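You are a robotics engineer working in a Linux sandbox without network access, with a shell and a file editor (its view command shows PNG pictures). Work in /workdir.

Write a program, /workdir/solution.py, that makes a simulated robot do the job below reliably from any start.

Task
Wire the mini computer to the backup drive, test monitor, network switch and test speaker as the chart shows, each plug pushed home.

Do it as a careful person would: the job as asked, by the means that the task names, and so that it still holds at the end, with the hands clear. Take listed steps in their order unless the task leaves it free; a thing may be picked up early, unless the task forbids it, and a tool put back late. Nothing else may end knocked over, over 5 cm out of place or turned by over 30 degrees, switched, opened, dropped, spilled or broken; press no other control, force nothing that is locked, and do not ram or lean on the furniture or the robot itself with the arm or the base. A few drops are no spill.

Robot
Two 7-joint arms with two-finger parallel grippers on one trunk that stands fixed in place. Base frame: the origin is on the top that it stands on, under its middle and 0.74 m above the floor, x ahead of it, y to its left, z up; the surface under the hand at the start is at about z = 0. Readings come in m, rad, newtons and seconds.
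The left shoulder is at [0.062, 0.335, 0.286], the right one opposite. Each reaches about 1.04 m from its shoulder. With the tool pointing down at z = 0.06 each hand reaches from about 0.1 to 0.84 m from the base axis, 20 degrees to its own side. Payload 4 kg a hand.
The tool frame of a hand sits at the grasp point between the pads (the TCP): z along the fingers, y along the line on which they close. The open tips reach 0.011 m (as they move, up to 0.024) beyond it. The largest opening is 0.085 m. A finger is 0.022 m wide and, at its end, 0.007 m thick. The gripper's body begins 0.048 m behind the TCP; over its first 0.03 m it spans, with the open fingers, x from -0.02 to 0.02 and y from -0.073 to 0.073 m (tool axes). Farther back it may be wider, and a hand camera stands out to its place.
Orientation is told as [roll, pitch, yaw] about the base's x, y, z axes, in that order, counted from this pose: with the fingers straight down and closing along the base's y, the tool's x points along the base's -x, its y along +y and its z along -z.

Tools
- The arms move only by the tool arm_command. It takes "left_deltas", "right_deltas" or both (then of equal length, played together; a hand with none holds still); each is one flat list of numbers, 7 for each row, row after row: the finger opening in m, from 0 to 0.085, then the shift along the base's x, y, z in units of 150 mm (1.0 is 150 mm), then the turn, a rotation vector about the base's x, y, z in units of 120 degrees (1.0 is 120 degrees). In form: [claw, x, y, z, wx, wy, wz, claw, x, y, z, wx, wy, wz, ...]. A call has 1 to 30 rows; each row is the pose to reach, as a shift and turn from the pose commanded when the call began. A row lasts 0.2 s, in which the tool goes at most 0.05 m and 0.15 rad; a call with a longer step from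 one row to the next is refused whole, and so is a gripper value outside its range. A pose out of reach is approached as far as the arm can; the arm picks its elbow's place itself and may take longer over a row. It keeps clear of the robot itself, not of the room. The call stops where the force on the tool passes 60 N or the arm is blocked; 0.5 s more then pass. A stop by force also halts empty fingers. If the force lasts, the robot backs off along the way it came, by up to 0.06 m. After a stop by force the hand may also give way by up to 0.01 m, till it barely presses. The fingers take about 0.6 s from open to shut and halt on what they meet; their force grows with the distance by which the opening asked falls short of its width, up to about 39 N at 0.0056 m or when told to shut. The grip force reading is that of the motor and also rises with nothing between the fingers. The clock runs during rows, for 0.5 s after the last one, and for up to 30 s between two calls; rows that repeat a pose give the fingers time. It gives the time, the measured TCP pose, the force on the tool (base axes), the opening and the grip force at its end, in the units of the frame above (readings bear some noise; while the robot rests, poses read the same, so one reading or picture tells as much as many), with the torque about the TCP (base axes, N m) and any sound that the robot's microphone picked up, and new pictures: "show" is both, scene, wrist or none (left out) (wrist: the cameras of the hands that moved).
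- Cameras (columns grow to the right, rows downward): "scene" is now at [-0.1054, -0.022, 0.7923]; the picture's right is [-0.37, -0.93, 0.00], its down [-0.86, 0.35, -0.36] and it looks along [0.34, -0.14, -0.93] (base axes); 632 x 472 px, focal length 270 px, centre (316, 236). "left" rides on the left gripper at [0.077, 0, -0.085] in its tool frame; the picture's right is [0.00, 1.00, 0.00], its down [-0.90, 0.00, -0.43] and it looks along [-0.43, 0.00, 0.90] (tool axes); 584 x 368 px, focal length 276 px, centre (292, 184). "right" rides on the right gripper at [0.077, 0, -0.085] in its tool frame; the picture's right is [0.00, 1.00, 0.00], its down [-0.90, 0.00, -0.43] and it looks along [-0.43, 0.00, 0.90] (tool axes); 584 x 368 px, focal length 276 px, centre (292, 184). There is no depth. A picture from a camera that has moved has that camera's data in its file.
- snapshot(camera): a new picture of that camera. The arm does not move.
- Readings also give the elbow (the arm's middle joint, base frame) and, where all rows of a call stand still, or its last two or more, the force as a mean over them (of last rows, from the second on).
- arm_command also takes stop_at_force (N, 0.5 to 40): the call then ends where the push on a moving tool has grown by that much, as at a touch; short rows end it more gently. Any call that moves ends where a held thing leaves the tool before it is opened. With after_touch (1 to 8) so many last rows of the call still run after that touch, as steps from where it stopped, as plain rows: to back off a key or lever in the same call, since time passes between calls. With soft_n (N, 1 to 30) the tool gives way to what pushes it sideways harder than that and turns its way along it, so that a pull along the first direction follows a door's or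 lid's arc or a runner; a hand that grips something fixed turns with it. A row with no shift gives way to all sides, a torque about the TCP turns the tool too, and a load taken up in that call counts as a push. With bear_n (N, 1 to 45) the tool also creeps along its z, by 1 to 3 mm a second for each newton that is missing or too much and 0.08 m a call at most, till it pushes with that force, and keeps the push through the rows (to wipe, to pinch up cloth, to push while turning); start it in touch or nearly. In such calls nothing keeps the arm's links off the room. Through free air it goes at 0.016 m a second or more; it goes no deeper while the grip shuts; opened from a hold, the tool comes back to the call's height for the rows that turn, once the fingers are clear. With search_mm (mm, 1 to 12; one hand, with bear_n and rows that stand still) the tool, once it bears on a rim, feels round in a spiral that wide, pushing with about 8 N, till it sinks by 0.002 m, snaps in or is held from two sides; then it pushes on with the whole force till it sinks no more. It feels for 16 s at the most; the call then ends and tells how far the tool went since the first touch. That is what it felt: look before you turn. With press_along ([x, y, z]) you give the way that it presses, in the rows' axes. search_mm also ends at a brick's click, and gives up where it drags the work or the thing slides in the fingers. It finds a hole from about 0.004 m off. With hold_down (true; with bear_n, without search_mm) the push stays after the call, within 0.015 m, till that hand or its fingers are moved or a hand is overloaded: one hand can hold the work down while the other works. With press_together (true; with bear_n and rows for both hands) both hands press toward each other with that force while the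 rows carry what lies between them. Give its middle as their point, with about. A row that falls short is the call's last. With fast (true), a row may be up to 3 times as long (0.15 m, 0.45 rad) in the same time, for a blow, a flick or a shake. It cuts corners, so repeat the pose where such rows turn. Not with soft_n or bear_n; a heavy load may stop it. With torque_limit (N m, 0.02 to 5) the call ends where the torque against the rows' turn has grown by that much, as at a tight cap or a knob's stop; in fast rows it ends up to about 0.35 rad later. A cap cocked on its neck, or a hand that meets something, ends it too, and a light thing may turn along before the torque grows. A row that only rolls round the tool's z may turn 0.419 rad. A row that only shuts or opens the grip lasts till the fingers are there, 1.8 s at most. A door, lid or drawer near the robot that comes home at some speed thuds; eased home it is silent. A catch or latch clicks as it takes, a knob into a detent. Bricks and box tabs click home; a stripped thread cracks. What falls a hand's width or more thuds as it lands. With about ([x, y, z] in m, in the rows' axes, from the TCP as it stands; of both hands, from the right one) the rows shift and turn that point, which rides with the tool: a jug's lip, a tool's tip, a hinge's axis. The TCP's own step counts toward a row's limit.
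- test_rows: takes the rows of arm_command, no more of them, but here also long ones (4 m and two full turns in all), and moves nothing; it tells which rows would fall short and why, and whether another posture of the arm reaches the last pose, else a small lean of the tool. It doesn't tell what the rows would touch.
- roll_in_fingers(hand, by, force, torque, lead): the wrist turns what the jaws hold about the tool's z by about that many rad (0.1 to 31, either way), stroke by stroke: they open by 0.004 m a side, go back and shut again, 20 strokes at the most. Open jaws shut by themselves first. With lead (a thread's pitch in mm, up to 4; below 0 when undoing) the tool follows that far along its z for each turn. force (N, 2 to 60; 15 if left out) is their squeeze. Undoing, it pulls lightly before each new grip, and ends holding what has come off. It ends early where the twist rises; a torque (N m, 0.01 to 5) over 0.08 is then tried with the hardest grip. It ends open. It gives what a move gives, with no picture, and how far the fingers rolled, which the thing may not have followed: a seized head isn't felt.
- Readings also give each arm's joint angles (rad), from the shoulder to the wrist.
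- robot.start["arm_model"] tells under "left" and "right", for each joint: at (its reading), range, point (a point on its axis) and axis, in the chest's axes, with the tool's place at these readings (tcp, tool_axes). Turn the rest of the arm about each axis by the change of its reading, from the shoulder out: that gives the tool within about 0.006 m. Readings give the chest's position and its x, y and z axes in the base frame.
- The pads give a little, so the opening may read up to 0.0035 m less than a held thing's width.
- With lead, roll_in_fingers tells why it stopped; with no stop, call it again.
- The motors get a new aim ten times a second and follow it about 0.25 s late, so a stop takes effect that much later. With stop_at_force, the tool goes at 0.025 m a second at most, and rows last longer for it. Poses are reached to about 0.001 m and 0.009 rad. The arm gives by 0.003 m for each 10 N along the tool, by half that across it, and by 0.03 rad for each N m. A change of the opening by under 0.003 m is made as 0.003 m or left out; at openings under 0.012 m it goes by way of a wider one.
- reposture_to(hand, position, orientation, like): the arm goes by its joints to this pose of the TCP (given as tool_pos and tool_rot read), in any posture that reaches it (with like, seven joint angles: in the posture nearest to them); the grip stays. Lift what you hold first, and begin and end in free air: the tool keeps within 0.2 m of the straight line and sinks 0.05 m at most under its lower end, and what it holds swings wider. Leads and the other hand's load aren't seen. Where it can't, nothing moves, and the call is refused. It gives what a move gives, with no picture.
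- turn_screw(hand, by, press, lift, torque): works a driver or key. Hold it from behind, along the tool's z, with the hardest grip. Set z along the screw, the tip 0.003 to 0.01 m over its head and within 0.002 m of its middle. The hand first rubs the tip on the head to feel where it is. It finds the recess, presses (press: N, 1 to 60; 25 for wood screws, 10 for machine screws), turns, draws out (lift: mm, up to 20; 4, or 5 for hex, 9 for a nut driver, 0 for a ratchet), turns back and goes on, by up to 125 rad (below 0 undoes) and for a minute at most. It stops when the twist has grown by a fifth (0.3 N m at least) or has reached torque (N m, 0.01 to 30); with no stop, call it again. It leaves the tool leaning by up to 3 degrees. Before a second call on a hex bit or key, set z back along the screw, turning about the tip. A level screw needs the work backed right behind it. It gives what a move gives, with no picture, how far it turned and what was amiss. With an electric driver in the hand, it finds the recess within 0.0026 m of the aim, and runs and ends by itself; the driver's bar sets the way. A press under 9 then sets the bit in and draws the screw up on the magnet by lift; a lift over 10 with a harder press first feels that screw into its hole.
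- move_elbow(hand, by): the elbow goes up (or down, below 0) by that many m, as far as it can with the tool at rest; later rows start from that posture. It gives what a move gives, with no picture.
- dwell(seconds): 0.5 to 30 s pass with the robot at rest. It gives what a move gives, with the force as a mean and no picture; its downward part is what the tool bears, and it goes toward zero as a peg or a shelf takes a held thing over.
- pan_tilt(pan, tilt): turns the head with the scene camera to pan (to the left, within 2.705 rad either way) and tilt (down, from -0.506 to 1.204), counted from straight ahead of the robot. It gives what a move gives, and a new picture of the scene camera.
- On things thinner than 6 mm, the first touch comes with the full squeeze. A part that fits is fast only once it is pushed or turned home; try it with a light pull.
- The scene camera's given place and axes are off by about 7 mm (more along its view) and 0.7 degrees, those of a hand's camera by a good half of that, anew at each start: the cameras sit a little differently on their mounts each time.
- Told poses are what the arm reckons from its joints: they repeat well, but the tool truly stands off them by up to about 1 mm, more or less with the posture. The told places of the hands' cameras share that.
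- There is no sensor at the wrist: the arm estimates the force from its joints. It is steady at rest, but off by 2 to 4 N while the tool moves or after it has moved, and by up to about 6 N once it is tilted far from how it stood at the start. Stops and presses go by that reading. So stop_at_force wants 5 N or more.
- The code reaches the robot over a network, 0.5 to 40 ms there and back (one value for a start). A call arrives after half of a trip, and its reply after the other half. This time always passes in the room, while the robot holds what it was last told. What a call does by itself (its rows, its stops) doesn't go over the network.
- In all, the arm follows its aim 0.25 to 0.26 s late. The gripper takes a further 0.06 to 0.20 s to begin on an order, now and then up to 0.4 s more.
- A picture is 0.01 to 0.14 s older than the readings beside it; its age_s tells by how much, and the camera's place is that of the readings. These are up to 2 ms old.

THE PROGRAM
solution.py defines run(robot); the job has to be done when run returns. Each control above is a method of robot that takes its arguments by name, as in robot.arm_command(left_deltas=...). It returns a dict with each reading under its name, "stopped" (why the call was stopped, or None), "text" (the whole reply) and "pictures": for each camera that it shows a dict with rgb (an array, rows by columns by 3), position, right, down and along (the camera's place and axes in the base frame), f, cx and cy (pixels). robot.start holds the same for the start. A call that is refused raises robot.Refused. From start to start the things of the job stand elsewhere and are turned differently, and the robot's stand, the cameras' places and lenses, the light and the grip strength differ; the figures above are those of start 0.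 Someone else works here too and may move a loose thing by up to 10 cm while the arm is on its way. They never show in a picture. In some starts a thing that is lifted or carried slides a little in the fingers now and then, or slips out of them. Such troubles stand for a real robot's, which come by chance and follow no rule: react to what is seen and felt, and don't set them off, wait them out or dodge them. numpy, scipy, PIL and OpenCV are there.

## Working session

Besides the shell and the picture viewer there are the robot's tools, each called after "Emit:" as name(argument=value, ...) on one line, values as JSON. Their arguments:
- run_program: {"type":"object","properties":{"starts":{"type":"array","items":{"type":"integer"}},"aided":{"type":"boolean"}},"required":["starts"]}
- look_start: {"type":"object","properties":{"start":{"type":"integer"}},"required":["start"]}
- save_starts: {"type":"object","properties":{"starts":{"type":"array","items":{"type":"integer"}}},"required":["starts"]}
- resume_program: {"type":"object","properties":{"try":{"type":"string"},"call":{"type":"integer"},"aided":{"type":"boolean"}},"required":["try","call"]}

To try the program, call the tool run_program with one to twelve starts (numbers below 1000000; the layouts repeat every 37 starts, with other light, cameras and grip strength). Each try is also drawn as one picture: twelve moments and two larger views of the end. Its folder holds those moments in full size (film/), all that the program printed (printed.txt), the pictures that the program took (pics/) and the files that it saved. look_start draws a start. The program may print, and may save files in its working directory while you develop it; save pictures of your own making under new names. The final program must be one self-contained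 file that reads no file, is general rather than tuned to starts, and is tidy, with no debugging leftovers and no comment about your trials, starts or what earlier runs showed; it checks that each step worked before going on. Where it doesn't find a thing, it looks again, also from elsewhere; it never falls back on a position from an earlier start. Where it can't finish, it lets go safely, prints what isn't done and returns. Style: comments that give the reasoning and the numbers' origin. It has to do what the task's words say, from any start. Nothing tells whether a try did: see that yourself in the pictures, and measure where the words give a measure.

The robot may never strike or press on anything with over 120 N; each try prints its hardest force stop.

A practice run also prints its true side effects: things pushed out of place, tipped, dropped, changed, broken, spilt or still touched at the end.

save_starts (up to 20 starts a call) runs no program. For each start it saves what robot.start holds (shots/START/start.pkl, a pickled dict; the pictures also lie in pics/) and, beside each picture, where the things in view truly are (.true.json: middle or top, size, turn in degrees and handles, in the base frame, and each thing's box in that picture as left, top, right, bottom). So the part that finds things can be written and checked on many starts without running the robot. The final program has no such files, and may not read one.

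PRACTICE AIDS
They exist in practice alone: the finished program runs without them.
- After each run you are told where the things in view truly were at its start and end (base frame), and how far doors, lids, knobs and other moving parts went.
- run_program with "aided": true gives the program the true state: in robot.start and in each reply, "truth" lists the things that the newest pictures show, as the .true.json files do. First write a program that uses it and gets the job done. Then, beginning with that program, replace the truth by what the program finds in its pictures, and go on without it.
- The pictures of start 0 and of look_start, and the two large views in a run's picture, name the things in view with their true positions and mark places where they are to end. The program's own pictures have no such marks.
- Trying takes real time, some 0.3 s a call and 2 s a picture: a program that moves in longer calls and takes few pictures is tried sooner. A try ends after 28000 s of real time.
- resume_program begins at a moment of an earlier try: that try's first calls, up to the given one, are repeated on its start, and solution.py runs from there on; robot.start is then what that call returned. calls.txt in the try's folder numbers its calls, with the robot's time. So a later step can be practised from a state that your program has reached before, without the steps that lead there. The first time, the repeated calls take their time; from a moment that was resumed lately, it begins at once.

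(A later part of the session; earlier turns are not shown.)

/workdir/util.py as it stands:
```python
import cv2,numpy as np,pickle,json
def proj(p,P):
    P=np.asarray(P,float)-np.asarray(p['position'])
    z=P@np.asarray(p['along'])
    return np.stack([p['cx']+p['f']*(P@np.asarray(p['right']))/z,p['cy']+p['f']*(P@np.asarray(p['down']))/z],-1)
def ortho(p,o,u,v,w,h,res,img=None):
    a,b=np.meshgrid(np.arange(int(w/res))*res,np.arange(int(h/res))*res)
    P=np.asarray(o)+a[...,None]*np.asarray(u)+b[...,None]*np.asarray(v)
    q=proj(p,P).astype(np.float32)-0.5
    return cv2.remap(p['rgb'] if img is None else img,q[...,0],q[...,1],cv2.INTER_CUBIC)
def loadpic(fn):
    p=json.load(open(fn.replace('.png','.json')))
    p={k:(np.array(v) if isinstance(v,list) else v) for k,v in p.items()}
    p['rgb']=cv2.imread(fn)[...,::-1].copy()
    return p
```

View /workdir/v/a.png

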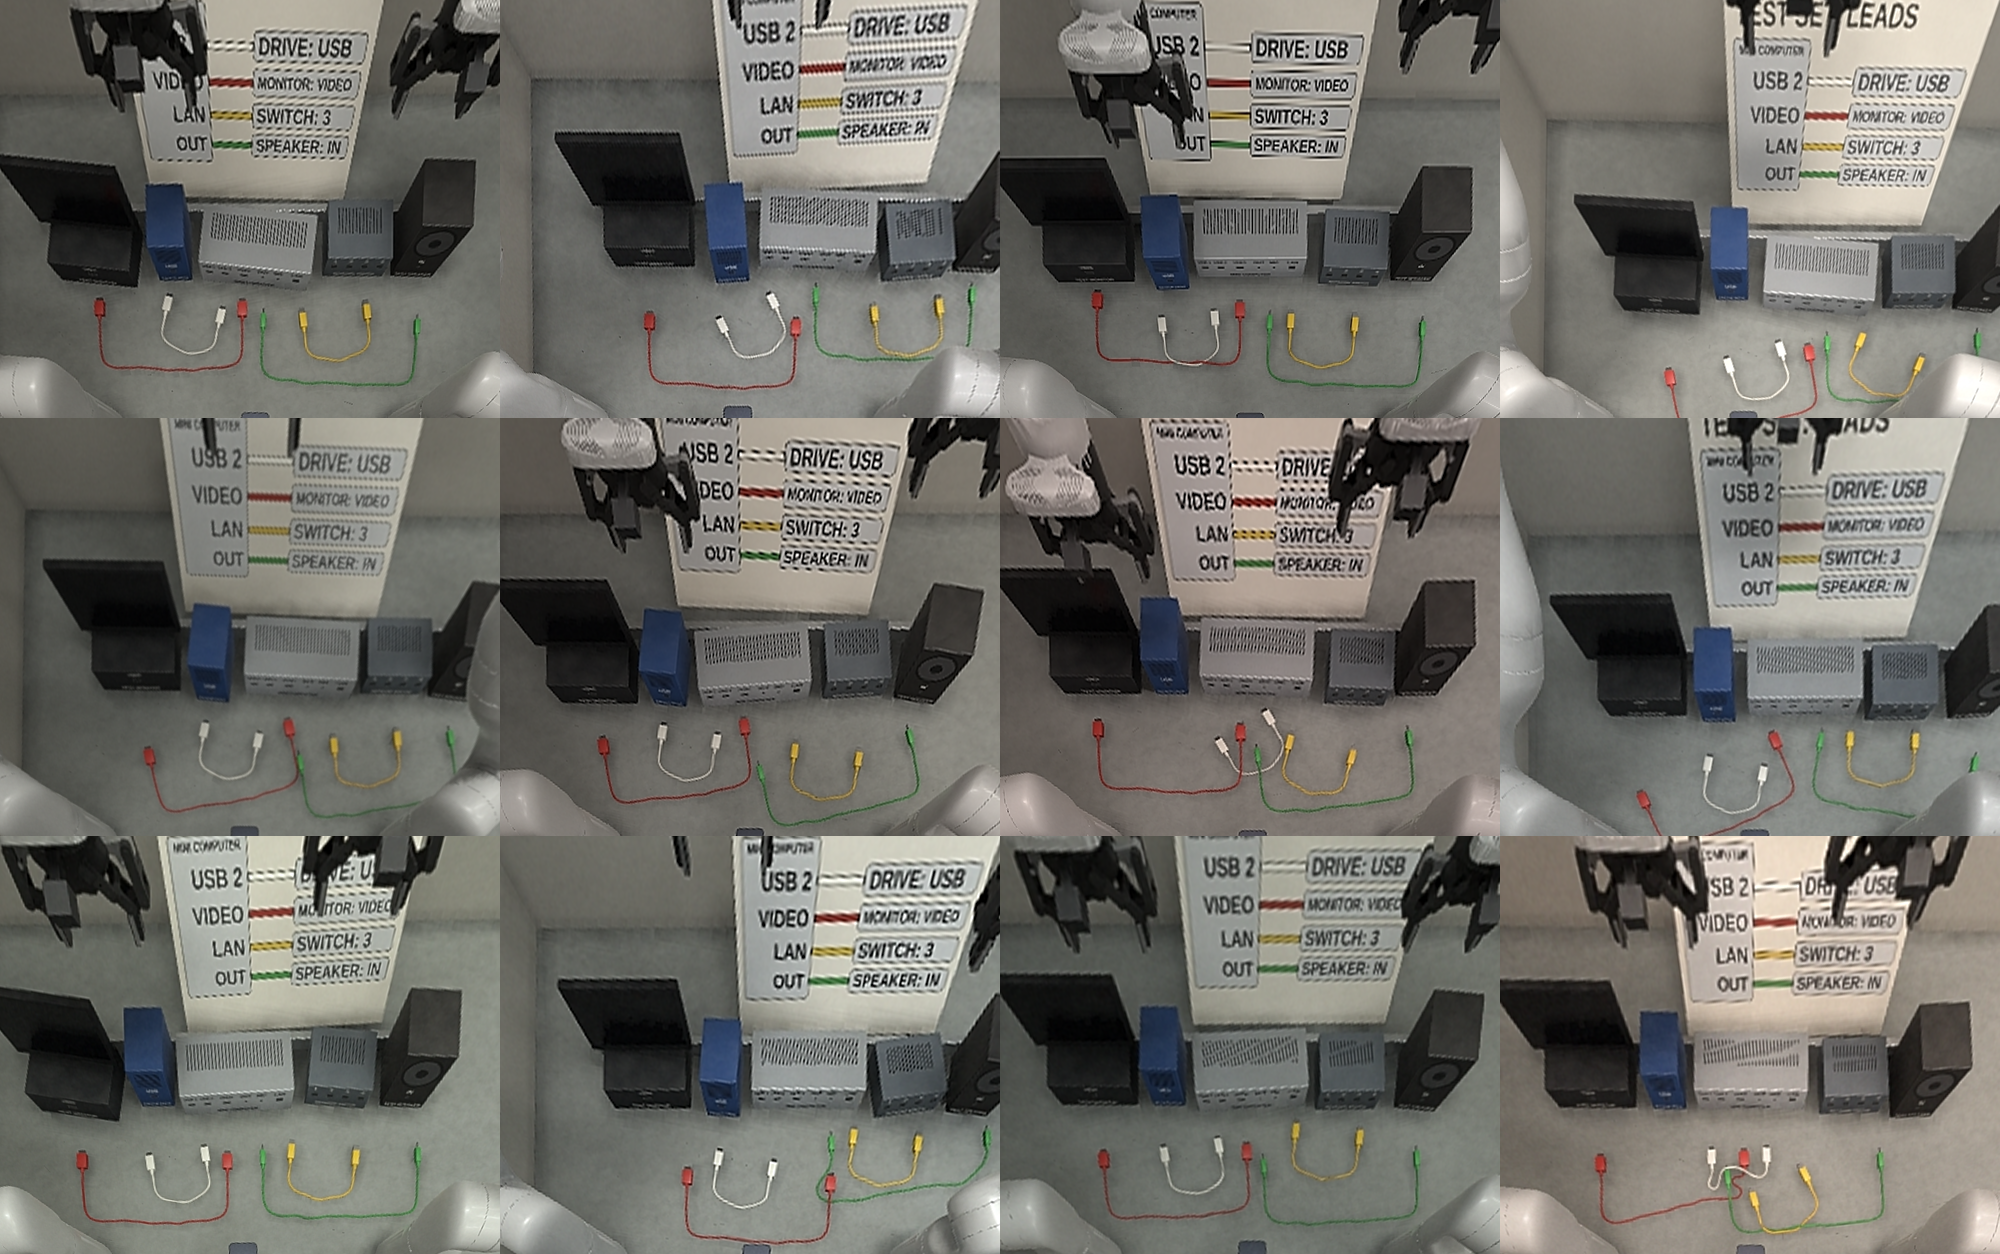

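```bash
cd /workdir; cat > base.py <<'E'
import numpy as np, cv2, pickle
from scipy.spatial.transform import Rotation as Rot
R0=np.diag([-1.,1.,-1.])
def ori(yaw=0,lean=0,roll=0):
    # lean>0: fingers point ahead (+x)
    return Rot.from_euler('z',yaw)*Rot.from_euler('x',roll)*Rot.from_euler('y',-lean)
class Arm:
    def __init__(s,robot,side):
        s.r=robot;s.side=side;s.take(robot.start);s.p=s.mp.copy();s.R=s.mR;s.claw=min(0.085,robot.start[side+'_opening'])
    def take(s,rep):
        s.rep=rep;s.mp=np.array(rep[s.side+'_tool_pos']);s.mR=Rot.from_euler('xyz',rep[s.side+'_tool_rot']);s.F=np.array(rep[s.side+'_ft_force'])
    def go(s,p=None,R=None,claw=None,step=0.04,hold=0,**kw):
        p=s.p if p is None else np.array(p,float);R=s.R if R is None else R
        if claw is not None:s.claw=claw
        while True:
            d=p-s.p;w=(R*s.R.inv()).as_rotvec()
            n=max(1,int(np.ceil(max(np.linalg.norm(d)/step,np.linalg.norm(w)/0.13))))
            m=min(n,30-hold);rows=[]
            for i in list(range(1,m+1))+[m]*hold:
                rows+=[s.claw,*(d*i/n/0.15),*(w*i/n/np.radians(120))]
            k=dict(kw)
            if m<n:k.pop('show',None)
            rep=s.r.arm_command(**{s.side+'_deltas':[float(x) for x in rows]},**k)
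            s.take(rep)
            s.p=s.p+d*m/n;s.R=Rot.from_rotvec(w*m/n)*s.R
            if rep['stopped']:
                print('STOP',rep['stopped']);s.p=s.mp.copy();break
            if m==n:break
        return rep
    def log(s,t=''):
        print(t,s.side,'t',s.rep['time_s'],'p',s.mp,'err',np.round((s.mp-s.p)*1000,1),'rerr',np.round(np.degrees((s.mR*s.R.inv()).as_rotvec()),2),'F',s.F,'T',s.rep[s.side+'_wrist_torque'],'o',s.rep[s.side+'_opening'],s.rep[s.side+'_gripper_force'],{k:v for k,v in s.rep.items() if 'sound' in k})
E
cat base.py > solution.py; cat >> solution.py <<'E'
def run(robot):
    L=Arm(robot,'left');R=Arm(robot,'right')
    print(robot.start.keys())
    print([a for a in dir(robot) if not a.startswith('_')])
    rep=L.go([0.33,0.33,0.15],ori(0,np.radians(25)),show='wrist');L.log()
    print(rep['text']); print(rep.keys())
    for y in (0.33,0.125,0.0):
        rep=L.go([0.34,y,0.05],ori(0,np.radians(25)),show='wrist');L.log()
    print(rep.get('truth'))
    L.go([0.25,0.0,0.05],show='both')
    for p in ([0.314,-0.01],[0.328,0.112]):
        L.go([p[0],p[1],0.04],ori(0,0),show='wrist');L.log()
    L.go([0.3,0.3,0.3])
    R.go([0.3,-0.4,0.3])
    for y in (-0.4,-0.254,-0.1):
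        rep=R.go([0.33,y,0.05],ori(0,np.radians(25)),show='wrist');R.log()
    for p in ([0.285,-0.13],):
        R.go([p[0],p[1],0.04],ori(0,0),show='wrist');R.log()
    R.go([0.3,-0.05,0.12],ori(0,np.radians(25)),show='both');R.log()
E
```

```text
(no output)
```

Emit:
run_program(starts=[0], aided=true)

```text
start 0: the program ran to its end; ended at 29 s after 14 calls; force stops 0; side effects: none; picture: runs/002_start0/film.png
truly, at the start (base frame, m): white usb lead middle [0.235, 0.106, 0.003]; white plug middle [0.256, 0.016, 0.006], turned -127.0 degrees; white plug middle [0.328, 0.112, 0.006], turned -127.0 degrees; red video lead middle [0.185, 0.13, 0.003]; red plug middle [0.314, -0.01, 0.006], turned -83.0 degrees; red plug middle [0.273, 0.3, 0.006], turned -83.0 degrees; yellow network lead middle [0.201, -0.213, 0.003]; yellow plug middle [0.285, -0.155, 0.007], turned -99.0 degrees; yellow plug middle [0.264, -0.293, 0.007], turned -99.0 degrees; green audio lead middle [0.2, -0.273, 0.003]; green plug middle [0.29, -0.092, 0.006], turned -83.0 degrees; green plug middle [0.332, -0.426, 0.006], turned -83.0 degrees; test speaker middle [0.447, -0.402, 0.075], turned -101.0 degrees; backup drive middle [0.454, 0.125, 0.055], turned -94.0 degrees; network switch middle [0.428, -0.254, 0.031], turned -91.0 degrees; mini computer middle [0.446, -0.052, 0.032], turned -93.0 degrees
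truly, at the end (base frame, m): white usb lead middle [0.235, 0.106, 0.003]; white plug middle [0.256, 0.016, 0.006], turned -127.0 degrees; white plug middle [0.328, 0.112, 0.006], turned -127.0 degrees; red video lead middle [0.185, 0.13, 0.003]; red plug middle [0.314, -0.01, 0.006], turned -83.0 degrees; red plug middle [0.273, 0.3, 0.006], turned -83.0 degrees; yellow network lead middle [0.201, -0.213, 0.003]; yellow plug middle [0.285, -0.155, 0.007], turned -99.0 degrees; yellow plug middle [0.264, -0.293, 0.007], turned -99.0 degrees; green audio lead middle [0.2, -0.273, 0.003]; green plug middle [0.29, -0.092, 0.006], turned -83.0 degrees; green plug middle [0.332, -0.426, 0.006], turned -83.0 degrees; network switch middle [0.428, -0.254, 0.031], turned -91.0 degrees; test speaker middle [0.447, -0.402, 0.075], turned -101.0 degrees; mini computer middle [0.446, -0.052, 0.032], turned -93.0 degrees; test monitor middle [0.433, 0.296, 0.101], turned -84.0 degrees
centre': [0.201, -0.213, 0.003], 'corners': [[0.187, -0.273, 0.002], [0.235, -0.289, 0.007], [0.256, -0.15, 0.007], [0.205, -0.151, 0.002]], 'top_z': 0.007}, {'name': 'yellow plug', 'centre': [0.285, -0.155, 0.007], 'size': [0.014, 0.013, 0.043], 'yaw': -99.0, 'tilt': 90, 'foot_top_z': [0.0, 0.013]}, {'name': 'yellow plug', 'centre': [0.264, -0.293, 0.007], 'size': [0.014, 0.013, 0.043], 'yaw': -99.0, 'tilt': 90, 'foot_top_z': [0.0, 0.013]}, {'name': 'green audio lead', 'centre': [0.2, -0.273, 0.003], 'corners': [[0.17, -0.12, 0.002], [0.208, -0.431, 0.002], [0.302, -0.429, 0.006], [0.26, -0.096, 0.006]], 'top_z': 0.006}, {'name': 'green plug', 'centre': [0.29, -0.092, 0.006], 'size': [0.011, 0.011, 0.044], 'yaw': -83.0, 'tilt': 90, 'foot_top_z': [0.0, 0.011]}, {'name': 'green plug', 'centre': [0.332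, -0.426, 0.006], 'size': [0.011, 0.011, 0.044], 'yaw': -83.0, 'tilt': 90, 'foot_top_z': [0.0, 0.011]}, {'name': 'mini computer', 'centre': [0.446, -0.052, 0.032], 'size': [0.232, 0.12, 0.064], 'yaw': -93.0, 'tilt': 0, 'foot_top_z': [0.0, 0.064]}, {'name': 'backup drive', 'centre': [0.454, 0.125, 0.055], 'size': [0.072, 0.12, 0.11], 'yaw': -94.0, 'tilt': 0, 'foot_top_z': [0.0, 0.11]}, {'name': 'test speaker', 'centre': [0.447, -0.402, 0.075], 'size': [0.092, 0.12, 0.15], 'yaw': -101.0, 'tilt': 0, 'foot_top_z': [0.0, 0.15]}, {'name': 'network switch', 'centre': [0.428, -0.254, 0.031], 'size': [0.132, 0.12, 0.062], 'yaw': -91.0, 'tilt': 0, 'foot_top_z': [0.0, 0.062]}]
 left t 10.8 p [ 0.3101 -0.0427  0.1646] err [ -3.9 -32.7 124.6] rerr [ 0.01  3.5  -0.17] F [0.6 0.1 2.7] T [0.0, 0.0, 0.16] o 0.0852 0.3 {}
 left t 12.1 p [0.3233 0.0791 0.1644] err [ -4.7 -32.9 124.4] rerr [-0.22  3.21 -0.28] F [0.5 0.6 0.2] T [0.0, 0.09, 0.06] o 0.0852 0.0 {}
 right t 19.6 p [ 0.3189 -0.4007  0.1438] err [-11.1  -0.7  93.8] rerr [ 0.01  9.59 -0.11] F [0.9 0.4 0.6] T [-0.01, 0.13, 0.07] o 0.0852 0.2 {}
 right t 21.5 p [ 0.3192 -0.3409  0.1454] err [-10.8 -86.9  95.4] rerr [-0.02 10.1   0.17] F [ 0.6 -0.4 -0.5] T [0.11, 0.02, 0.07] o 0.0852 0.0 {}
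 right t 23.0 p [ 0.32   -0.3318  0.1464] err [ -10.  -231.8   96.4] rerr [0.64 9.87 0.35] F [ 1.1 -0.5 -0.8] T [0.14, 0.05, 0.0] o 0.0852 0.1 {}
 right t 24.4 p [ 0.2744 -0.3624  0.1364] err [ -10.6 -232.4   96.4] rerr [0.89 9.51 0.21] F [ 1.5  1.3 -1. ] T [-0.13, 0.3, -0.02] o 0.0852 0.1 {}
 right t 29.4 p [ 0.2897 -0.2818  0.2171] err [ -10.3 -231.8   97.1] rerr [0.46 9.42 0.46] F [ 0.6 -0.2 -0.6] T [0.15, -0.09, 0.03] o 0.0852 0.1 {}
```

```bash
cd /workdir; ls runs/002_start0 runs/002_start0/*/; cut -c1-500 runs/002_start0/printed.txt; cut -c1-300 runs/002_start0/calls.txt
```

```text
runs/002_start0:
calls.txt
film
film.png
pics
printed.txt
solution.py

runs/002_start0/film/:
00_0s.png
01_6s.png
02_6s.png
03_9s.png
04_9s.png
05_16s.png
06_16s.png
07_22s.png
08_22s.png
09_29s.png
10_29s.png
11_29s.png

runs/002_start0/pics/:
000_left.json
000_left.png
000_right.json
000_right.png
000_scene.json
000_scene.png
001_left.json
001_left.png
002_left.json
002_left.png
003_left.json
003_left.png
005_left.json
005_left.png
006_left.json
006_left.png
006_scene.json
006_scene.png
007_left.json
007_left.png
008_left.json
008_left.png
012_right.json
012_right.png
013_right.json
013_right.png
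015_right.json
015_right.png
016_right.json
016_right.png
017_right.json
017_right.png
017_scene.json
017_scene.png
dict_keys(['stopped', 'text', 'time_s', 'left_tool_pos', 'left_tool_rot', 'left_ft_force', 'left_wrist_torque', 'left_opening', 'left_gripper_force', 'left_joint angles', 'left_elbow', 'right_tool_pos', 'right_tool_rot', 'right_ft_force', 'right_wrist_torque', 'right_opening', 'right_gripper_force', 'right_joint angles', 'right_elbow', 'chest position', 'chest axes', 'head pan, tilt', 'truth', 'pictures', 'arm_model'])
['Refused', 'start']
 left t 2.4 p [0.3345 0.2973 0.1767] err [  4.5 -32.7  26.7] rerr [-0.    3.23  0.11] F [ 1.5 -0.7 -1. ] T [0.31, 0.19, 0.11] o 0.0852 0.1 {}
time_s: 2.4
left_tool_pos: [0.3345, 0.2973, 0.1767]
left_tool_rot: [0.0, -0.38, 0.002]
left_ft_force: [1.5, -0.7, -1.0]
left_wrist_torque: [0.31, 0.19, 0.11]
left_opening: 0.0852
left_gripper_force: 0.1
left_joint angles: [0.18, -0.094, -0.014, 2.536, 0.222, 0.332, 2.749]
left_elbow: [0.022, 0.342, 0.7051]
left hand out of reach, approached as far as the arm can: row 8 (row 8: joint 4 at its end (1 is at the shoulder); short by 0.006 m and 0.017 rad)
right_tool_pos: [0.5057, -0.4043, 0.3372]
right_tool_rot: [0.0, -0.002, 0.002]
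right_ft_force: [-0.1, 0.3, -0.1]
right_wrist_torque: [-0.04, 0.01, 0.01]
right_opening: 0.0852
right_gripper_force: 0.1
right_joint angles: [0.51, 0.475, 1.112, 1.375, -0.422, 1.543, -2.576]
right_elbow: [0.237, -0.241, 0.657]
left joints allow a turn about the tool's z of: [0.349, -6.283]
chest position: [-0.0, 0.0, 0.2857]
chest axes: [[1.0, 0.0, 0.0], [0.0, 1.0, 0.0], [0.0, 0.0, 1.0]]
head pan, tilt: [-0.382, 1.201]
dict_keys(['stopped', 'text', 'time_s', 'left_tool_pos', 'left_tool_rot', 'left_ft_force', 'left_wrist_torque', 'left_opening', 'left_gripper_force', 'left_joint angles', 'left_elbow', 'left hand out of reach, approached as far as the arm can', 'right_tool_pos', 'right_tool_rot', 'right_ft_force', 'right_wrist_torque', 'right_opening', 'right_gripper_force', 'right_joint angles', 'right_elbow', "left joints allow a turn about the tool's z of", 'chest position', 'chest axes', 'head pan, tilt', 't
 left t 3.3 p [0.3356 0.2971 0.1748] err [ -4.4 -32.9 124.8] rerr [0.1  3.23 0.16] F [-1.5 -0.8 -1.1] T [0.23, -0.26, 0.1] o 0.0852 0.1 {}
 left t 5.6 p [0.3356 0.0921 0.1745] err [ -4.4 -32.9 124.5] rerr [0.11 3.23 0.05] F [0.1 0.7 0.6] T [0.09, 0.01, 0.01] o 0.0852 0.1 {}
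 left t 7.6 p [ 0.3358 -0.0322  0.1746] err [ -4.2 -32.2 124.6] rerr [-0.    3.23  0.11] F [-0.7  0.4  2.2] T [-0.01, 0.09, -0.03] o 0.0852 0.1 {}
[{'name': 'white usb lead', 'centre': [0.235, 0.106, 0.003], 'corners': [[0.2, 0.069, 0.002], [0.234, 0.032, 0.006], [0.306, 0.128, 0.006], [0.26, 0.152, 0.002]], 'top_z': 0.006}, {'name': 'white plug', 'centre': [0.256, 0.016, 0.006], 'size': [0.017, 0.011, 0.039], 'yaw': -127.0, 'tilt': 90, 'foot_top_z': [0.0, 0.011]}, {'name': 'white plug', 'centre': [0.328, 0.112, 0.006], 'size': [0.017, 0.011, 0.039], 'yaw': -127.0, 'tilt': 90, 'foot_top_z': [0.0, 0.011]}, {'name': 'red video lead', 'centre
 left t 10.8 p [ 0.3101 -0.0427  0.1646] err [ -3.9 -32.7 124.6] rerr [ 0.01  3.5  -0.17] F [0.6 0.1 2.7] T [0.0, 0.0, 0.16] o 0.0852 0.3 {}
 left t 12.1 p [0.3233 0.0791 0.1644] err [ -4.7 -32.9 124.4] rerr [-0.22  3.21 -0.28] F [0.5 0.6 0.2] T [0.0, 0.09, 0.06] o 0.0852 0.0 {}
 right t 19.6 p [ 0.3189 -0.4007  0.1438] err [-11.1  -0.7  93.8] rerr [ 0.01  9.59 -0.11] F [0.9 0.4 0.6] T [-0.01, 0.13, 0.07] o 0.0852 0.2 {}
 right t 21.5 p [ 0.3192 -0.3409  0.1454] err [-10.8 -86.9  95.4] rerr [-0.02 10.1   0.17] F [ 0.6 -0.4 -0.5] T [0.11, 0.02, 0.07] o 0.0852 0.0 {}
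 right t 23.0 p [ 0.32   -0.3318  0.1464] err [ -10.  -231.8   96.4] rerr [0.64 9.87 0.35] F [ 1.1 -0.5 -0.8] T [0.14, 0.05, 0.0] o 0.0852 0.1 {}
 right t 24.4 p [ 0.2744 -0.3624  0.1364] err [ -10.6 -232.4   96.4] rerr [0.89 9.51 0.21] F [ 1.5  1.3 -1. ] T [-0.13, 0.3, -0.02] o 0.0852 0.1 {}
 right t 29.4 p [ 0.2897 -0.2818  0.2171] err [ -10.3 -231.8   97.1] rerr [0.46 9.42 0.46] F [ 0.6 -0.2 -0.6] T [0.15, -0.09, 0.03] o 0.0852 0.1 {}
1 2.4 s arm_command
2 3.3 s arm_command
3 5.6 s arm_command
4 7.6 s arm_command
5 9.5 s arm_command
6 10.8 s arm_command
7 12.1 s arm_command
8 14.5 s arm_command
9 16.4 s arm_command
10 19.6 s arm_command
11 21.5 s arm_command
12 23.0 s arm_command
13 24.4 s arm_command
14 29.4 s arm_command
```

```bash
cd /workdir; python3 -c "
import cv2,numpy as np
ims=[cv2.imread(f'runs/002_start0/pics/{n}.png')[::-1,::-1] for n in ('001_left','005_left','012_right','017_right')]
ims=[cv2.resize(i,None,fx=1.5,fy=1.5,interpolation=cv2.INTER_CUBIC) for i in ims]
cv2.imwrite('v/a.png',np.vstack([np.hstack(ims[:2]),np.hstack(ims[2:])]))"
```

```text
(no output)
```

View /workdir/v/a.png

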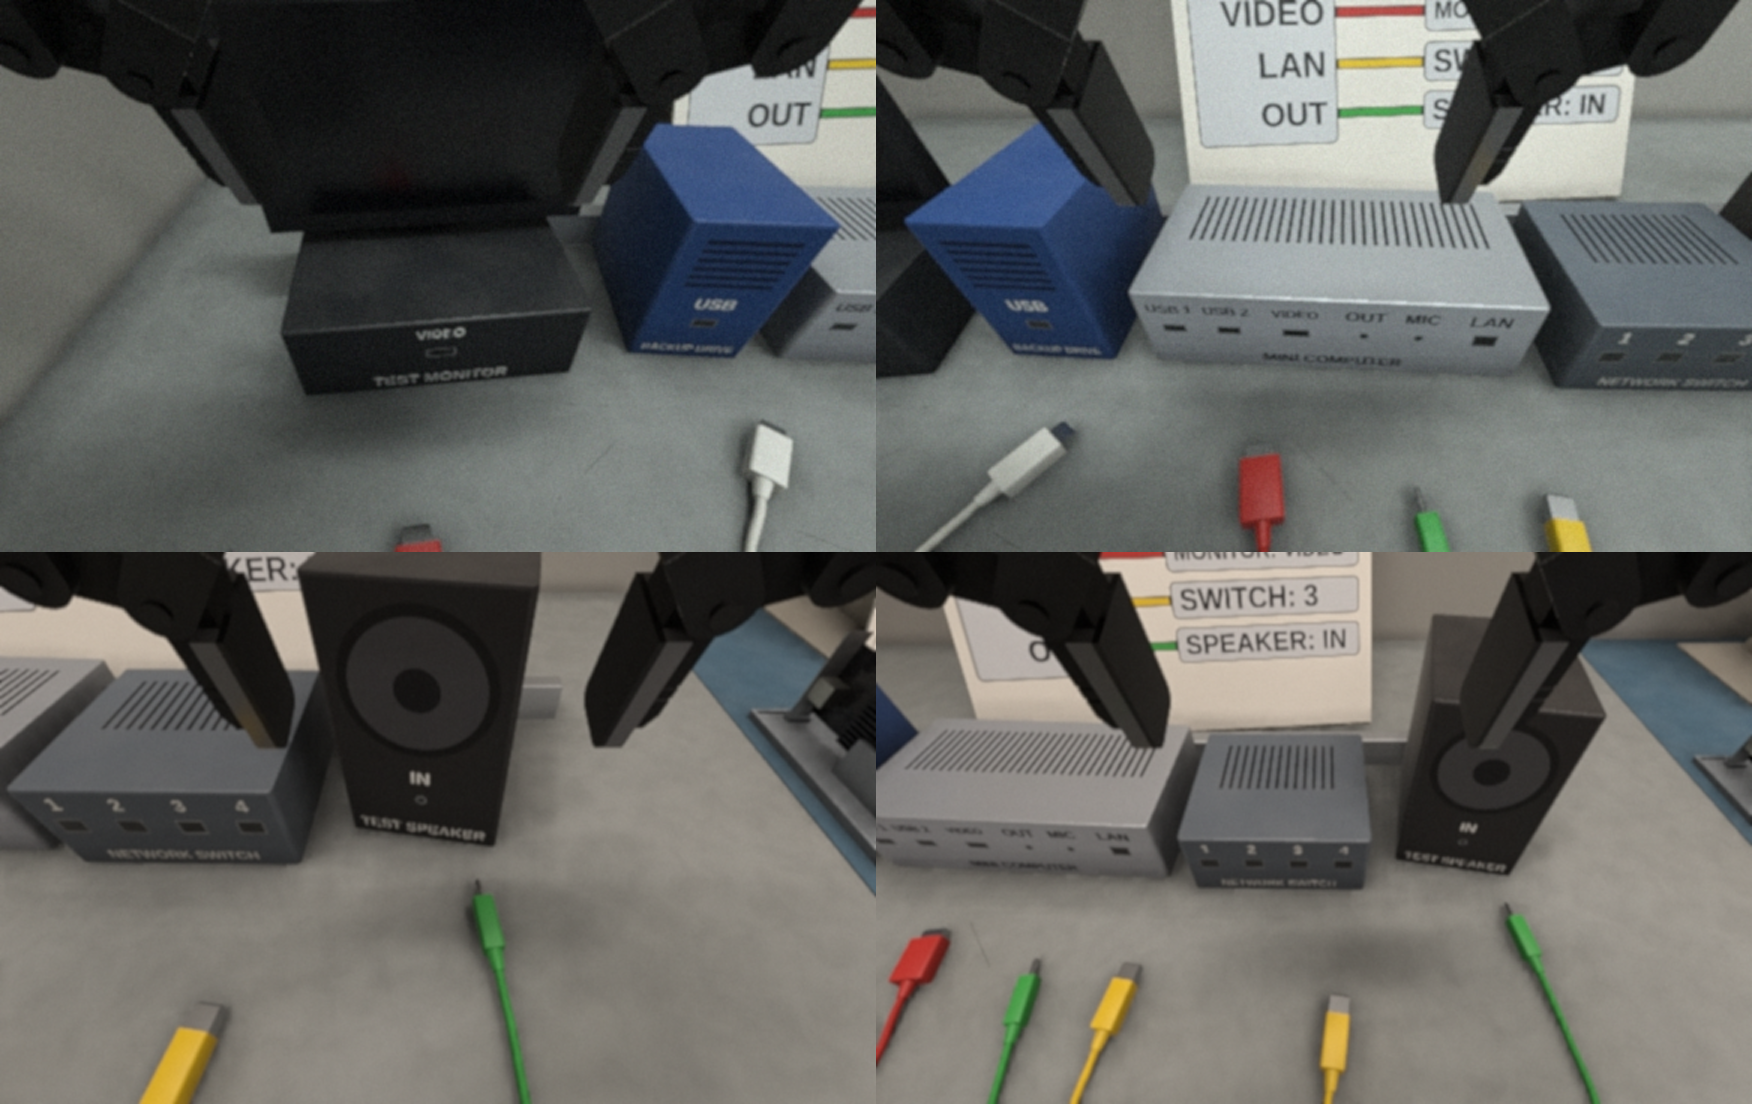

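View /workdir/runs/002_start0/film.png

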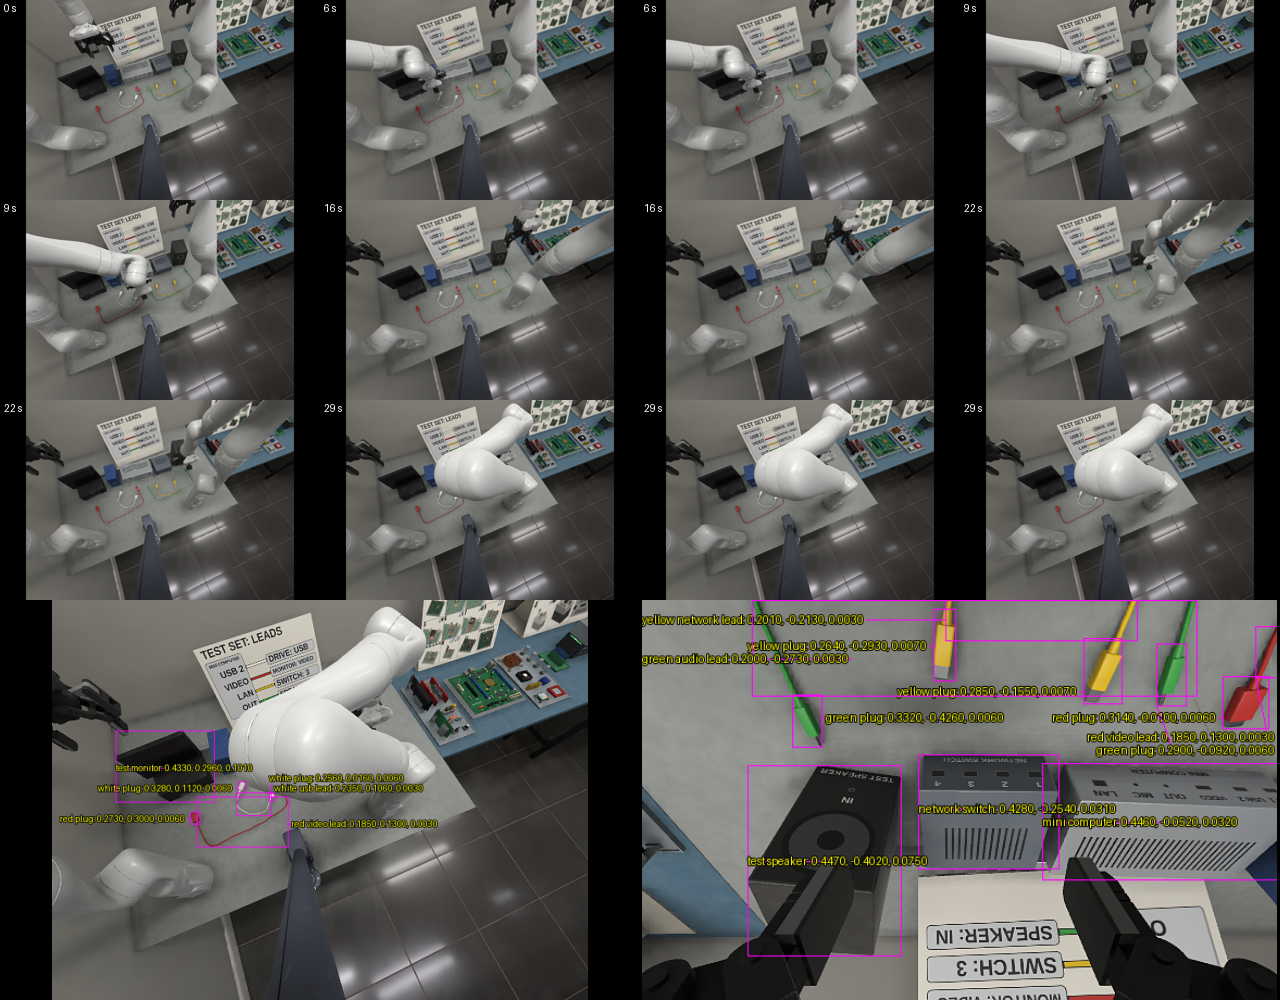

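```bash
cd /workdir
cat > kin.py <<'E'
import numpy as np
from scipy.spatial.transform import Rotation as Rot
R0=np.diag([-1.,1.,-1.])
def rodr(a,t):
    K=np.array([[0,-a[2],a[1]],[a[2],0,-a[0]],[-a[1],a[0],0]])
    return np.eye(3)+np.sin(t)*K+(1-np.cos(t))*K@K
class Kin:
    def __init__(s,start,side):
        m=start['arm_model'][side];c=np.array(start['chest position']);A=np.array(start['chest axes']).T
        s.at=np.array(m['at']);s.lim=np.array(m['range']);s.pt=c+np.array(m['point'])@A.T
        s.ax=np.array(m['axis'])@A.T;s.ax/=np.linalg.norm(s.ax,axis=1)[:,None]
        s.tcp=c+A@np.array(m['tcp']);s.R=Rot.from_matrix(A@np.array(m['tool_axes']).T).as_matrix()
    def fk(s,q):
        R=np.eye(3);t=np.zeros(3);P=[];A=[]
        for i in range(7):
            P.append(R@s.pt[i]+t);A.append(R@s.ax[i])
            r=rodr(s.ax[i],q[i]-s.at[i]);t=t+R@(s.pt[i]-r@s.pt[i]);R=R@r
        return R@s.tcp+t,R@s.R,np.array(P),np.array(A)
    def ik(s,p,R,q,pref=None,n=60):
        q=np.array(q,float)
        for it in range(n):
            p0,R1,P,A=s.fk(q)
            e=np.r_[p-p0,0.3*Rot.from_matrix(R@R1.T).as_rotvec()]
            J=np.vstack([np.cross(A,p0-P).T,0.3*A.T])
            Ji=J.T@np.linalg.inv(J@J.T+1e-4*np.eye(6))
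            dq=Ji@e
            if pref is not None and it<n-15: dq+=(np.eye(7)-Ji@J)@(pref-q)*0.3
            q+=dq*min(1,0.4/max(1e-9,abs(dq).max()))
        return q,np.linalg.norm(e)
E
python3 -c "
import pickle
from kin import *
np.set_printoptions(precision=3,suppress=True,linewidth=150)
d=pickle.load(open('shots/0/start.pkl','rb'))
for side in('left','right'):
    k=Kin(d,side)
    p,R,P,A=k.fk(np.zeros(7));print(side,p,R,P,A,sep='\n')
    for q4 in (0.035,0.3,0.5,2.4,2.45,2.53):
        P=k.fk(np.array([0,0,0,q4,0,0,0]))[2];print(q4,np.linalg.norm(P[5]-P[1]),np.linalg.norm(P[5]-[.06,np.sign(P[0,1])*.33,.2857]))
for i in range(20):
    d=pickle.load(open(f'shots/{i}/start.pkl','rb'))
    print(i,d['left_joint angles'],d['right_joint angles'],d['left_tool_pos'],d['right_tool_pos'],d['chest position'],[ (c,p['f']) for c,p in d['pictures'].items()],d['head pan, tilt'])
"
```

```text
left
[0.06  0.329 1.33 ]
[[-1.  0.  0.]
 [-0. -1.  0.]
 [ 0.  0.  1.]]
[[0.06  0.33  0.157]
 [0.06  0.335 0.286]
 [0.06  0.342 0.496]
 [0.06  0.335 0.706]
 [0.06  0.329 0.915]
 [0.06  0.329 1.021]
 [0.06  0.329 1.188]]
[[ 0.  0. -1.]
 [-0.  1.  0.]
 [-0.  0.  1.]
 [-0.  1. -0.]
 [ 0. -0.  1.]
 [-0.  1. -0.]
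 [ 0.  0.  1.]]
0.035 0.7350425075931554 0.7350124730333558
0.3 0.7270843911864308 0.7270348622913453
0.5 0.7128080146428921 0.7127436887293864
2.4 0.284412272446253 0.2842137261003091
2.45 0.26870273259452004 0.26850006854100444
2.53 0.24365160159290994 0.24344203654233412
right
[ 0.06  -0.329  1.33 ]
[[-1.  0.  0.]
 [-0. -1.  0.]
 [ 0.  0.  1.]]
[[ 0.06  -0.33   0.157]
 [ 0.06  -0.335  0.286]
 [ 0.06  -0.342  0.496]
 [ 0.06  -0.335  0.707]
 [ 0.06  -0.329  0.915]
 [ 0.06  -0.329  1.021]
 [ 0.06  -0.329  1.188]]
[[ 0.  0.  1.]
 [-0.  1.  0.]
 [ 0.  0. -1.]
 [-0.  1. -0.]
 [ 0.  0. -1.]
 [-0.  1. -0.]
 [-0. -0. -1.]]
0.035 0.735160414358642 0.7351342005009279
0.3 0.7271798002183492 0.7271653220862441
0.5 0.7128851282406488 0.7128790173568472
2.4 0.2842982462458866 0.2843060807615568
2.45 0.26858449197379464 0.26858807511427923
2.53 0.2435270953839678 0.2435222847321439
0 [0.471, 0.215, -0.269, 1.463, 0.056, 1.471, 2.403] [0.51, 0.475, 1.112, 1.375, -0.422, 1.543, -2.576] [0.368, 0.0791, 0.3574] [0.5057, -0.4044, 0.3372] [-0.0, 0.0, 0.2857] [('scene', 269.6), ('right', 275.7), ('left', 275.7)] [-0.382, 1.201]
1 [-0.031, 0.255, -0.56, 1.531, 0.136, 1.395, 2.602] [-0.618, 0.599, -1.267, 1.593, 0.579, 1.381, 2.429] [0.425, 0.175, 0.3299] [0.4744, -0.2657, 0.2715] [-0.0002, 0.0001, 0.2858] [('scene', 324.0), ('right', 275.7), ('left', 275.7)] [-0.105, 1.03]
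2 [-0.145, 0.215, -0.639, 1.506, 0.129, 1.463, 2.644] [-0.056, 0.337, -0.682, 1.557, 0.216, 1.325, 2.491] [0.4164, 0.1948, 0.3552] [0.4332, -0.154, 0.2994] [-0.0001, -0.0001, 0.2858] [('scene', 282.0), ('right', 275.7), ('left', 275.7)] [-0.368, 1.201]
3 [-0.063, 0.257, -0.571, 1.613, 0.141, 1.316, 2.613] [-0.684, 0.592, -1.414, 1.468, 0.583, 1.567, 2.44] [0.4216, 0.1842, 0.3054] [0.4688, -0.2762, 0.3318] [-0.0001, -0.0, 0.2858] [('scene', 309.6), ('right', 275.7), ('left', 275.7)] [0.161, 1.091]
4 [0.771, 0.559, 0.098, 0.888, -0.054, 1.7, 2.447] [0.33, 0.316, 0.904, 1.599, -0.253, 1.351, -2.534] [0.459, -0.026, 0.3719] [0.4468, -0.462, 0.3046] [0.0002, 0.0001, 0.2859] [('scene', 298.5), ('right', 275.7), ('left', 275.7)] [-0.211, 1.154]
5 [-0.003, 0.295, -0.609, 1.429, 0.169, 1.468, 2.539] [-0.386, 0.333, -1.054, 1.506, 0.29, 1.468, 2.468] [0.4337, 0.1546, 0.3494] [0.4202, -0.1872, 0.3457] [-0.0, 0.0, 0.2858] [('scene', 241.6), ('right', 275.7), ('left', 275.7)] [0.009, 1.051]
6 [0.051, 0.368, -0.586, 1.581, 0.211, 1.255, 2.47] [-0.56, 0.365, -1.272, 1.522, 0.349, 1.511, 2.431] [0.4388, 0.1375, 0.2739] [0.4108, -0.2051, 0.3552] [-0.0001, -0.0001, 0.2858] [('scene', 310.8), ('right', 275.7), ('left', 275.7)] [-0.168, 1.066]
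7 [-0.052, 0.248, -0.56, 1.585, 0.134, 1.347, 2.618] [-0.668, 0.611, -1.449, 1.433, 0.606, 1.614, 2.417] [0.4222, 0.1828, 0.3165] [0.4704, -0.2728, 0.3424] [-0.0, -0.0, 0.2859] [('scene', 270.2), ('right', 275.7), ('left', 275.7)] [-0.173, 1.201]
8 [0.058, 0.328, -0.569, 1.473, 0.178, 1.393, 2.508] [-0.518, 0.571, -1.148, 1.562, 0.531, 1.354, 2.454] [0.4379, 0.1402, 0.3209] [0.4834, -0.2487, 0.2691] [-0.0, 0.0001, 0.2858] [('scene', 299.3), ('right', 275.7), ('left', 275.7)] [0.188, 1.134]
9 [0.812, 0.641, 0.066, 0.74, -0.04, 1.761, 2.375] [-0.096, 0.337, 0.654, 1.309, -0.202, 1.56, -2.417] [0.4549, -0.0678, 0.3731] [0.4411, -0.554, 0.3676] [-0.0, 0.0001, 0.2859] [('scene', 239.9), ('right', 275.7), ('left', 275.7)] [-0.583, 1.061]
10 [0.096, 0.321, -0.473, 1.602, 0.152, 1.253, 2.546] [-0.522, 0.508, -1.164, 1.408, 0.464, 1.52, 2.525] [0.434, 0.1506, 0.2793] [0.4823, -0.251, 0.3342] [-0.0, 0.0002, 0.286] [('scene', 317.2), ('right', 275.7), ('left', 275.7)] [0.005, 1.049]
11 [0.799, 0.625, 0.061, 0.77, -0.037, 1.749, 2.384] [-0.216, 0.386, 0.552, 1.328, -0.199, 1.482, -2.389] [0.4563, -0.0599, 0.3728] [0.4499, -0.5796, 0.3357] [-0.0, 0.0002, 0.2858] [('scene', 306.2), ('right', 275.7), ('left', 275.7)] [-0.253, 1.19]
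12 [0.613, 0.553, -0.216, 0.909, 0.113, 1.689, 2.358] [0.799, 0.447, 1.511, 1.716, -0.452, 1.414, -2.36] [0.4596, -0.0164, 0.3731] [0.4236, -0.4176, 0.3014] [0.0002, 0.0002, 0.2859] [('scene', 284.8), ('right', 275.7), ('left', 275.7)] [-0.511, 1.201]
13 [-0.068, 0.407, -0.784, 1.545, 0.293, 1.312, 2.391] [-0.646, 0.592, -1.375, 1.47, 0.579, 1.546, 2.435] [0.4398, 0.1363, 0.2858] [0.4729, -0.2679, 0.3253] [0.0001, -0.0, 0.2859] [('scene', 267.8), ('right', 275.7), ('left', 275.7)] [-0.229, 1.161]
14 [-0.175, 0.251, -0.644, 1.731, 0.159, 1.211, 2.63] [-0.173, 0.312, -0.792, 1.522, 0.222, 1.403, 2.51] [0.4117, 0.2041, 0.2753] [0.4275, -0.1694, 0.3269] [0.0002, -0.0001, 0.286] [('scene', 259.3), ('right', 275.7), ('left', 275.7)] [-0.304, 1.052]
15 [0.592, 0.789, -0.19, 0.754, 0.134, 1.609, 2.423] [0.054, 0.138, 0.59, 1.557, -0.079, 1.471, -2.604] [0.5414, -0.0435, 0.2868] [0.3935, -0.4878, 0.3604] [0.0, -0.0, 0.2859] [('scene', 240.2), ('right', 275.7), ('left', 275.7)] [-0.276, 1.161]
16 [-0.195, 0.318, -0.82, 1.538, 0.234, 1.388, 2.498] [-0.103, 0.319, -0.756, 1.429, 0.218, 1.478, 2.492] [0.4268, 0.1712, 0.3217] [0.4324, -0.1555, 0.3493] [-0.0003, 0.0, 0.2859] [('scene', 326.6), ('right', 275.7), ('left', 275.7)] [-0.178, 1.03]
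17 [0.539, 0.449, -0.161, 1.073, 0.07, 1.623, 2.461] [1.883, -0.565, 1.079, 1.745, 0.496, 1.674, 2.32] [0.4584, 0.0383, 0.3731] [0.3443, -0.3043, 0.3698] [0.0, -0.0, 0.2857] [('scene', 238.2), ('right', 275.7), ('left', 275.7)] [-0.178, 1.201]
18 [-0.066, 0.213, -0.524, 1.613, 0.108, 1.346, 2.67] [-0.634, 0.606, -1.285, 1.607, 0.593, 1.377, 2.421] [0.4152, 0.1965, 0.3186] [0.4729, -0.2692, 0.269] [0.0001, 0.0001, 0.2858] [('scene', 240.1), ('right', 275.7), ('left', 275.7)] [0.251, 1.201]
19 [0.089, 0.346, -0.552, 1.477, 0.183, 1.372, 2.491] [-0.072, 0.321, -0.726, 1.422, 0.213, 1.478, 2.494] [0.4407, 0.1321, 0.3121] [0.4335, -0.1521, 0.3492] [-0.0, -0.0001, 0.2858] [('scene', 258.4), ('right', 275.7), ('left', 275.7)] [0.117, 1.068]
```

```bash
cd /workdir; cat > base.py <<'E'
import numpy as np, cv2, pickle
from scipy.spatial.transform import Rotation as Rot
np.set_printoptions(precision=4,suppress=True,linewidth=200)
rad=np.radians
E
sed 1,2d kin.py >> base.py; cat >> base.py <<'E'
def ori(yaw=0,lean=0,roll=0):
    # lean>0: fingers point ahead (+x); degrees
    return Rot.from_euler('z',rad(yaw))*Rot.from_euler('x',rad(roll))*Rot.from_euler('y',-rad(lean))
LOG=[]
def dump():
    pickle.dump(LOG,open('log.pkl','wb'))
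class Arm:
    def __init__(s,robot,side):
        s.r=robot;s.side=side;s.take(robot.start);s.p=s.mp.copy();s.R=s.mR;s.claw=min(0.085,robot.start[side+'_opening']);s.k=Kin(robot.start,side)
    def take(s,rep,tag=''):
        s.rep=rep;s.mp=np.array(rep[s.side+'_tool_pos']);s.mR=Rot.from_euler('xyz',rep[s.side+'_tool_rot']);s.F=np.array(rep[s.side+'_ft_force']);s.q=np.array(rep[s.side+'_joint angles'])
        if rep.get('pictures'):LOG.append((s.side,tag,rep))
    def go(s,p=None,R=None,claw=None,step=0.04,hold=0,tag='',**kw):
        p=s.p if p is None else np.array(p,float);R=s.R if R is None else R
        if claw is not None:s.claw=claw
        while True:
            d=p-s.p;w=(R*s.R.inv()).as_rotvec()
            n=max(1,int(np.ceil(max(np.linalg.norm(d)/step,np.linalg.norm(w)/0.13))))
            m=min(n,30-hold);rows=[]
            for i in list(range(1,m+1))+[m]*hold:
                rows+=[s.claw,*(d*i/n/0.15),*(w*i/n/np.radians(120))]
            k=dict(kw)
            if m<n:k.pop('show',None)
            rep=s.r.arm_command(**{s.side+'_deltas':[float(x) for x in rows]},**k)
            s.take(rep,tag)
            s.p=s.p+d*m/n;s.R=Rot.from_rotvec(w*m/n)*s.R
            known=('time_s','left_','right_','chest','head','truth','left joints','right joints')
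            extra=[l for l in rep['text'].split('\n') if not l.startswith(known)]
            if extra:print('   #',extra)
            if rep['stopped'] or 'out of reach' in rep['text']:
                print('   STOP',rep['stopped']);s.p=s.mp.copy();s.R=s.mR;break
            if m==n:break
        return rep
    def repost(s,p,R,like):
        q,e=s.k.ik(np.array(p),R.as_matrix()@R0,like,np.array(like))
        print('ik',q,e)
        rep=s.r.reposture_to(hand=s.side,position=list(map(float,p)),orientation=list(map(float,R.as_euler('xyz'))),like=list(map(float,q)))
        s.take(rep);s.p=np.array(p,float);s.R=R
    def log(s,t=''):
        print(t,s.side[0],'t',s.rep['time_s'],'p',s.mp,'err',np.round((s.mp-s.p)*1000,1),'rerr',np.round(np.degrees((s.mR*s.R.inv()).as_rotvec()),2),'F',s.F,'T',s.rep[s.side+'_wrist_torque'],'o',s.rep[s.side+'_opening'],s.rep[s.side+'_gripper_force'],'q',s.q.round(2),'elb',np.round(s.rep[s.side+'_elbow'],2))
def things(rep,*names):
    for t in rep.get('truth',[]):
        if any(n in t['name'] for n in names) and 'yaw' in t: print('    ',t['name'],t['centre'],t['yaw'],t['tilt'],t['foot_top_z'])
E
cat base.py > solution.py; cat >> solution.py <<'E'
def run(robot):
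    L=Arm(robot,'left');R=Arm(robot,'right')
    L.go([0.3,0.0,0.15],ori(0,20));L.log()
    for p,o in [((0.34,-0.05,0.05),(0,20)),((0.34,0.0,0.05),(-20,25)),((0.34,-0.1,0.05),(20,25)),((0.33,-0.05,0.07),(0,40)),((0.34,-0.05,0.06),(0,0)),((0.34,-0.05,0.08),(0,20,25)),((0.34,-0.05,0.08),(0,20,-25))]:
        L.go(p,ori(*o),show='wrist',hold=1,tag='pc');L.log()
    L.go([0.34,0.125,0.05],ori(0,20),show='wrist',hold=1,tag='drive');L.log()
    L.go([0.35,0.2,0.1],ori(0,10));L.log()
    L.go([0.35,0.296,0.07],ori(0,3),show='wrist',hold=1,tag='mon');L.log()
    L.go([0.35,0.2,0.12],ori(0,10));L.log()
    L.go([0.33,-0.254,0.05],ori(0,25),show='wrist',hold=1,tag='sw');L.log()
    L.go([0.33,-0.39,0.07],ori(-10,25,-25),show='wrist',hold=1,tag='spk');L.log()
    for p,y in (([0.285,-0.155],-9),([0.29,-0.092],7),([0.314,-0.01],7),([0.256,0.016],-37)):
        L.go([p[0],p[1],0.06],ori(y,15));L.go([p[0]+.02,p[1],0.03],show='wrist',hold=1,tag='plug');L.log()
    L.go([0.314,-0.01,0.06],ori(0,15))
    L.go([0.27,-0.01,0.03],ori(90,15),show='wrist',hold=1,tag='plug');L.log()
    L.go([0.3,0.0,0.2],ori(0,10),show='wrist',hold=1,tag='over');L.log()
    for c in (0.04,0.02,0.0):
        L.go(claw=c,hold=4,show='wrist',tag='claw');L.log()
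    dump()
E
```

```text
(no output)
```

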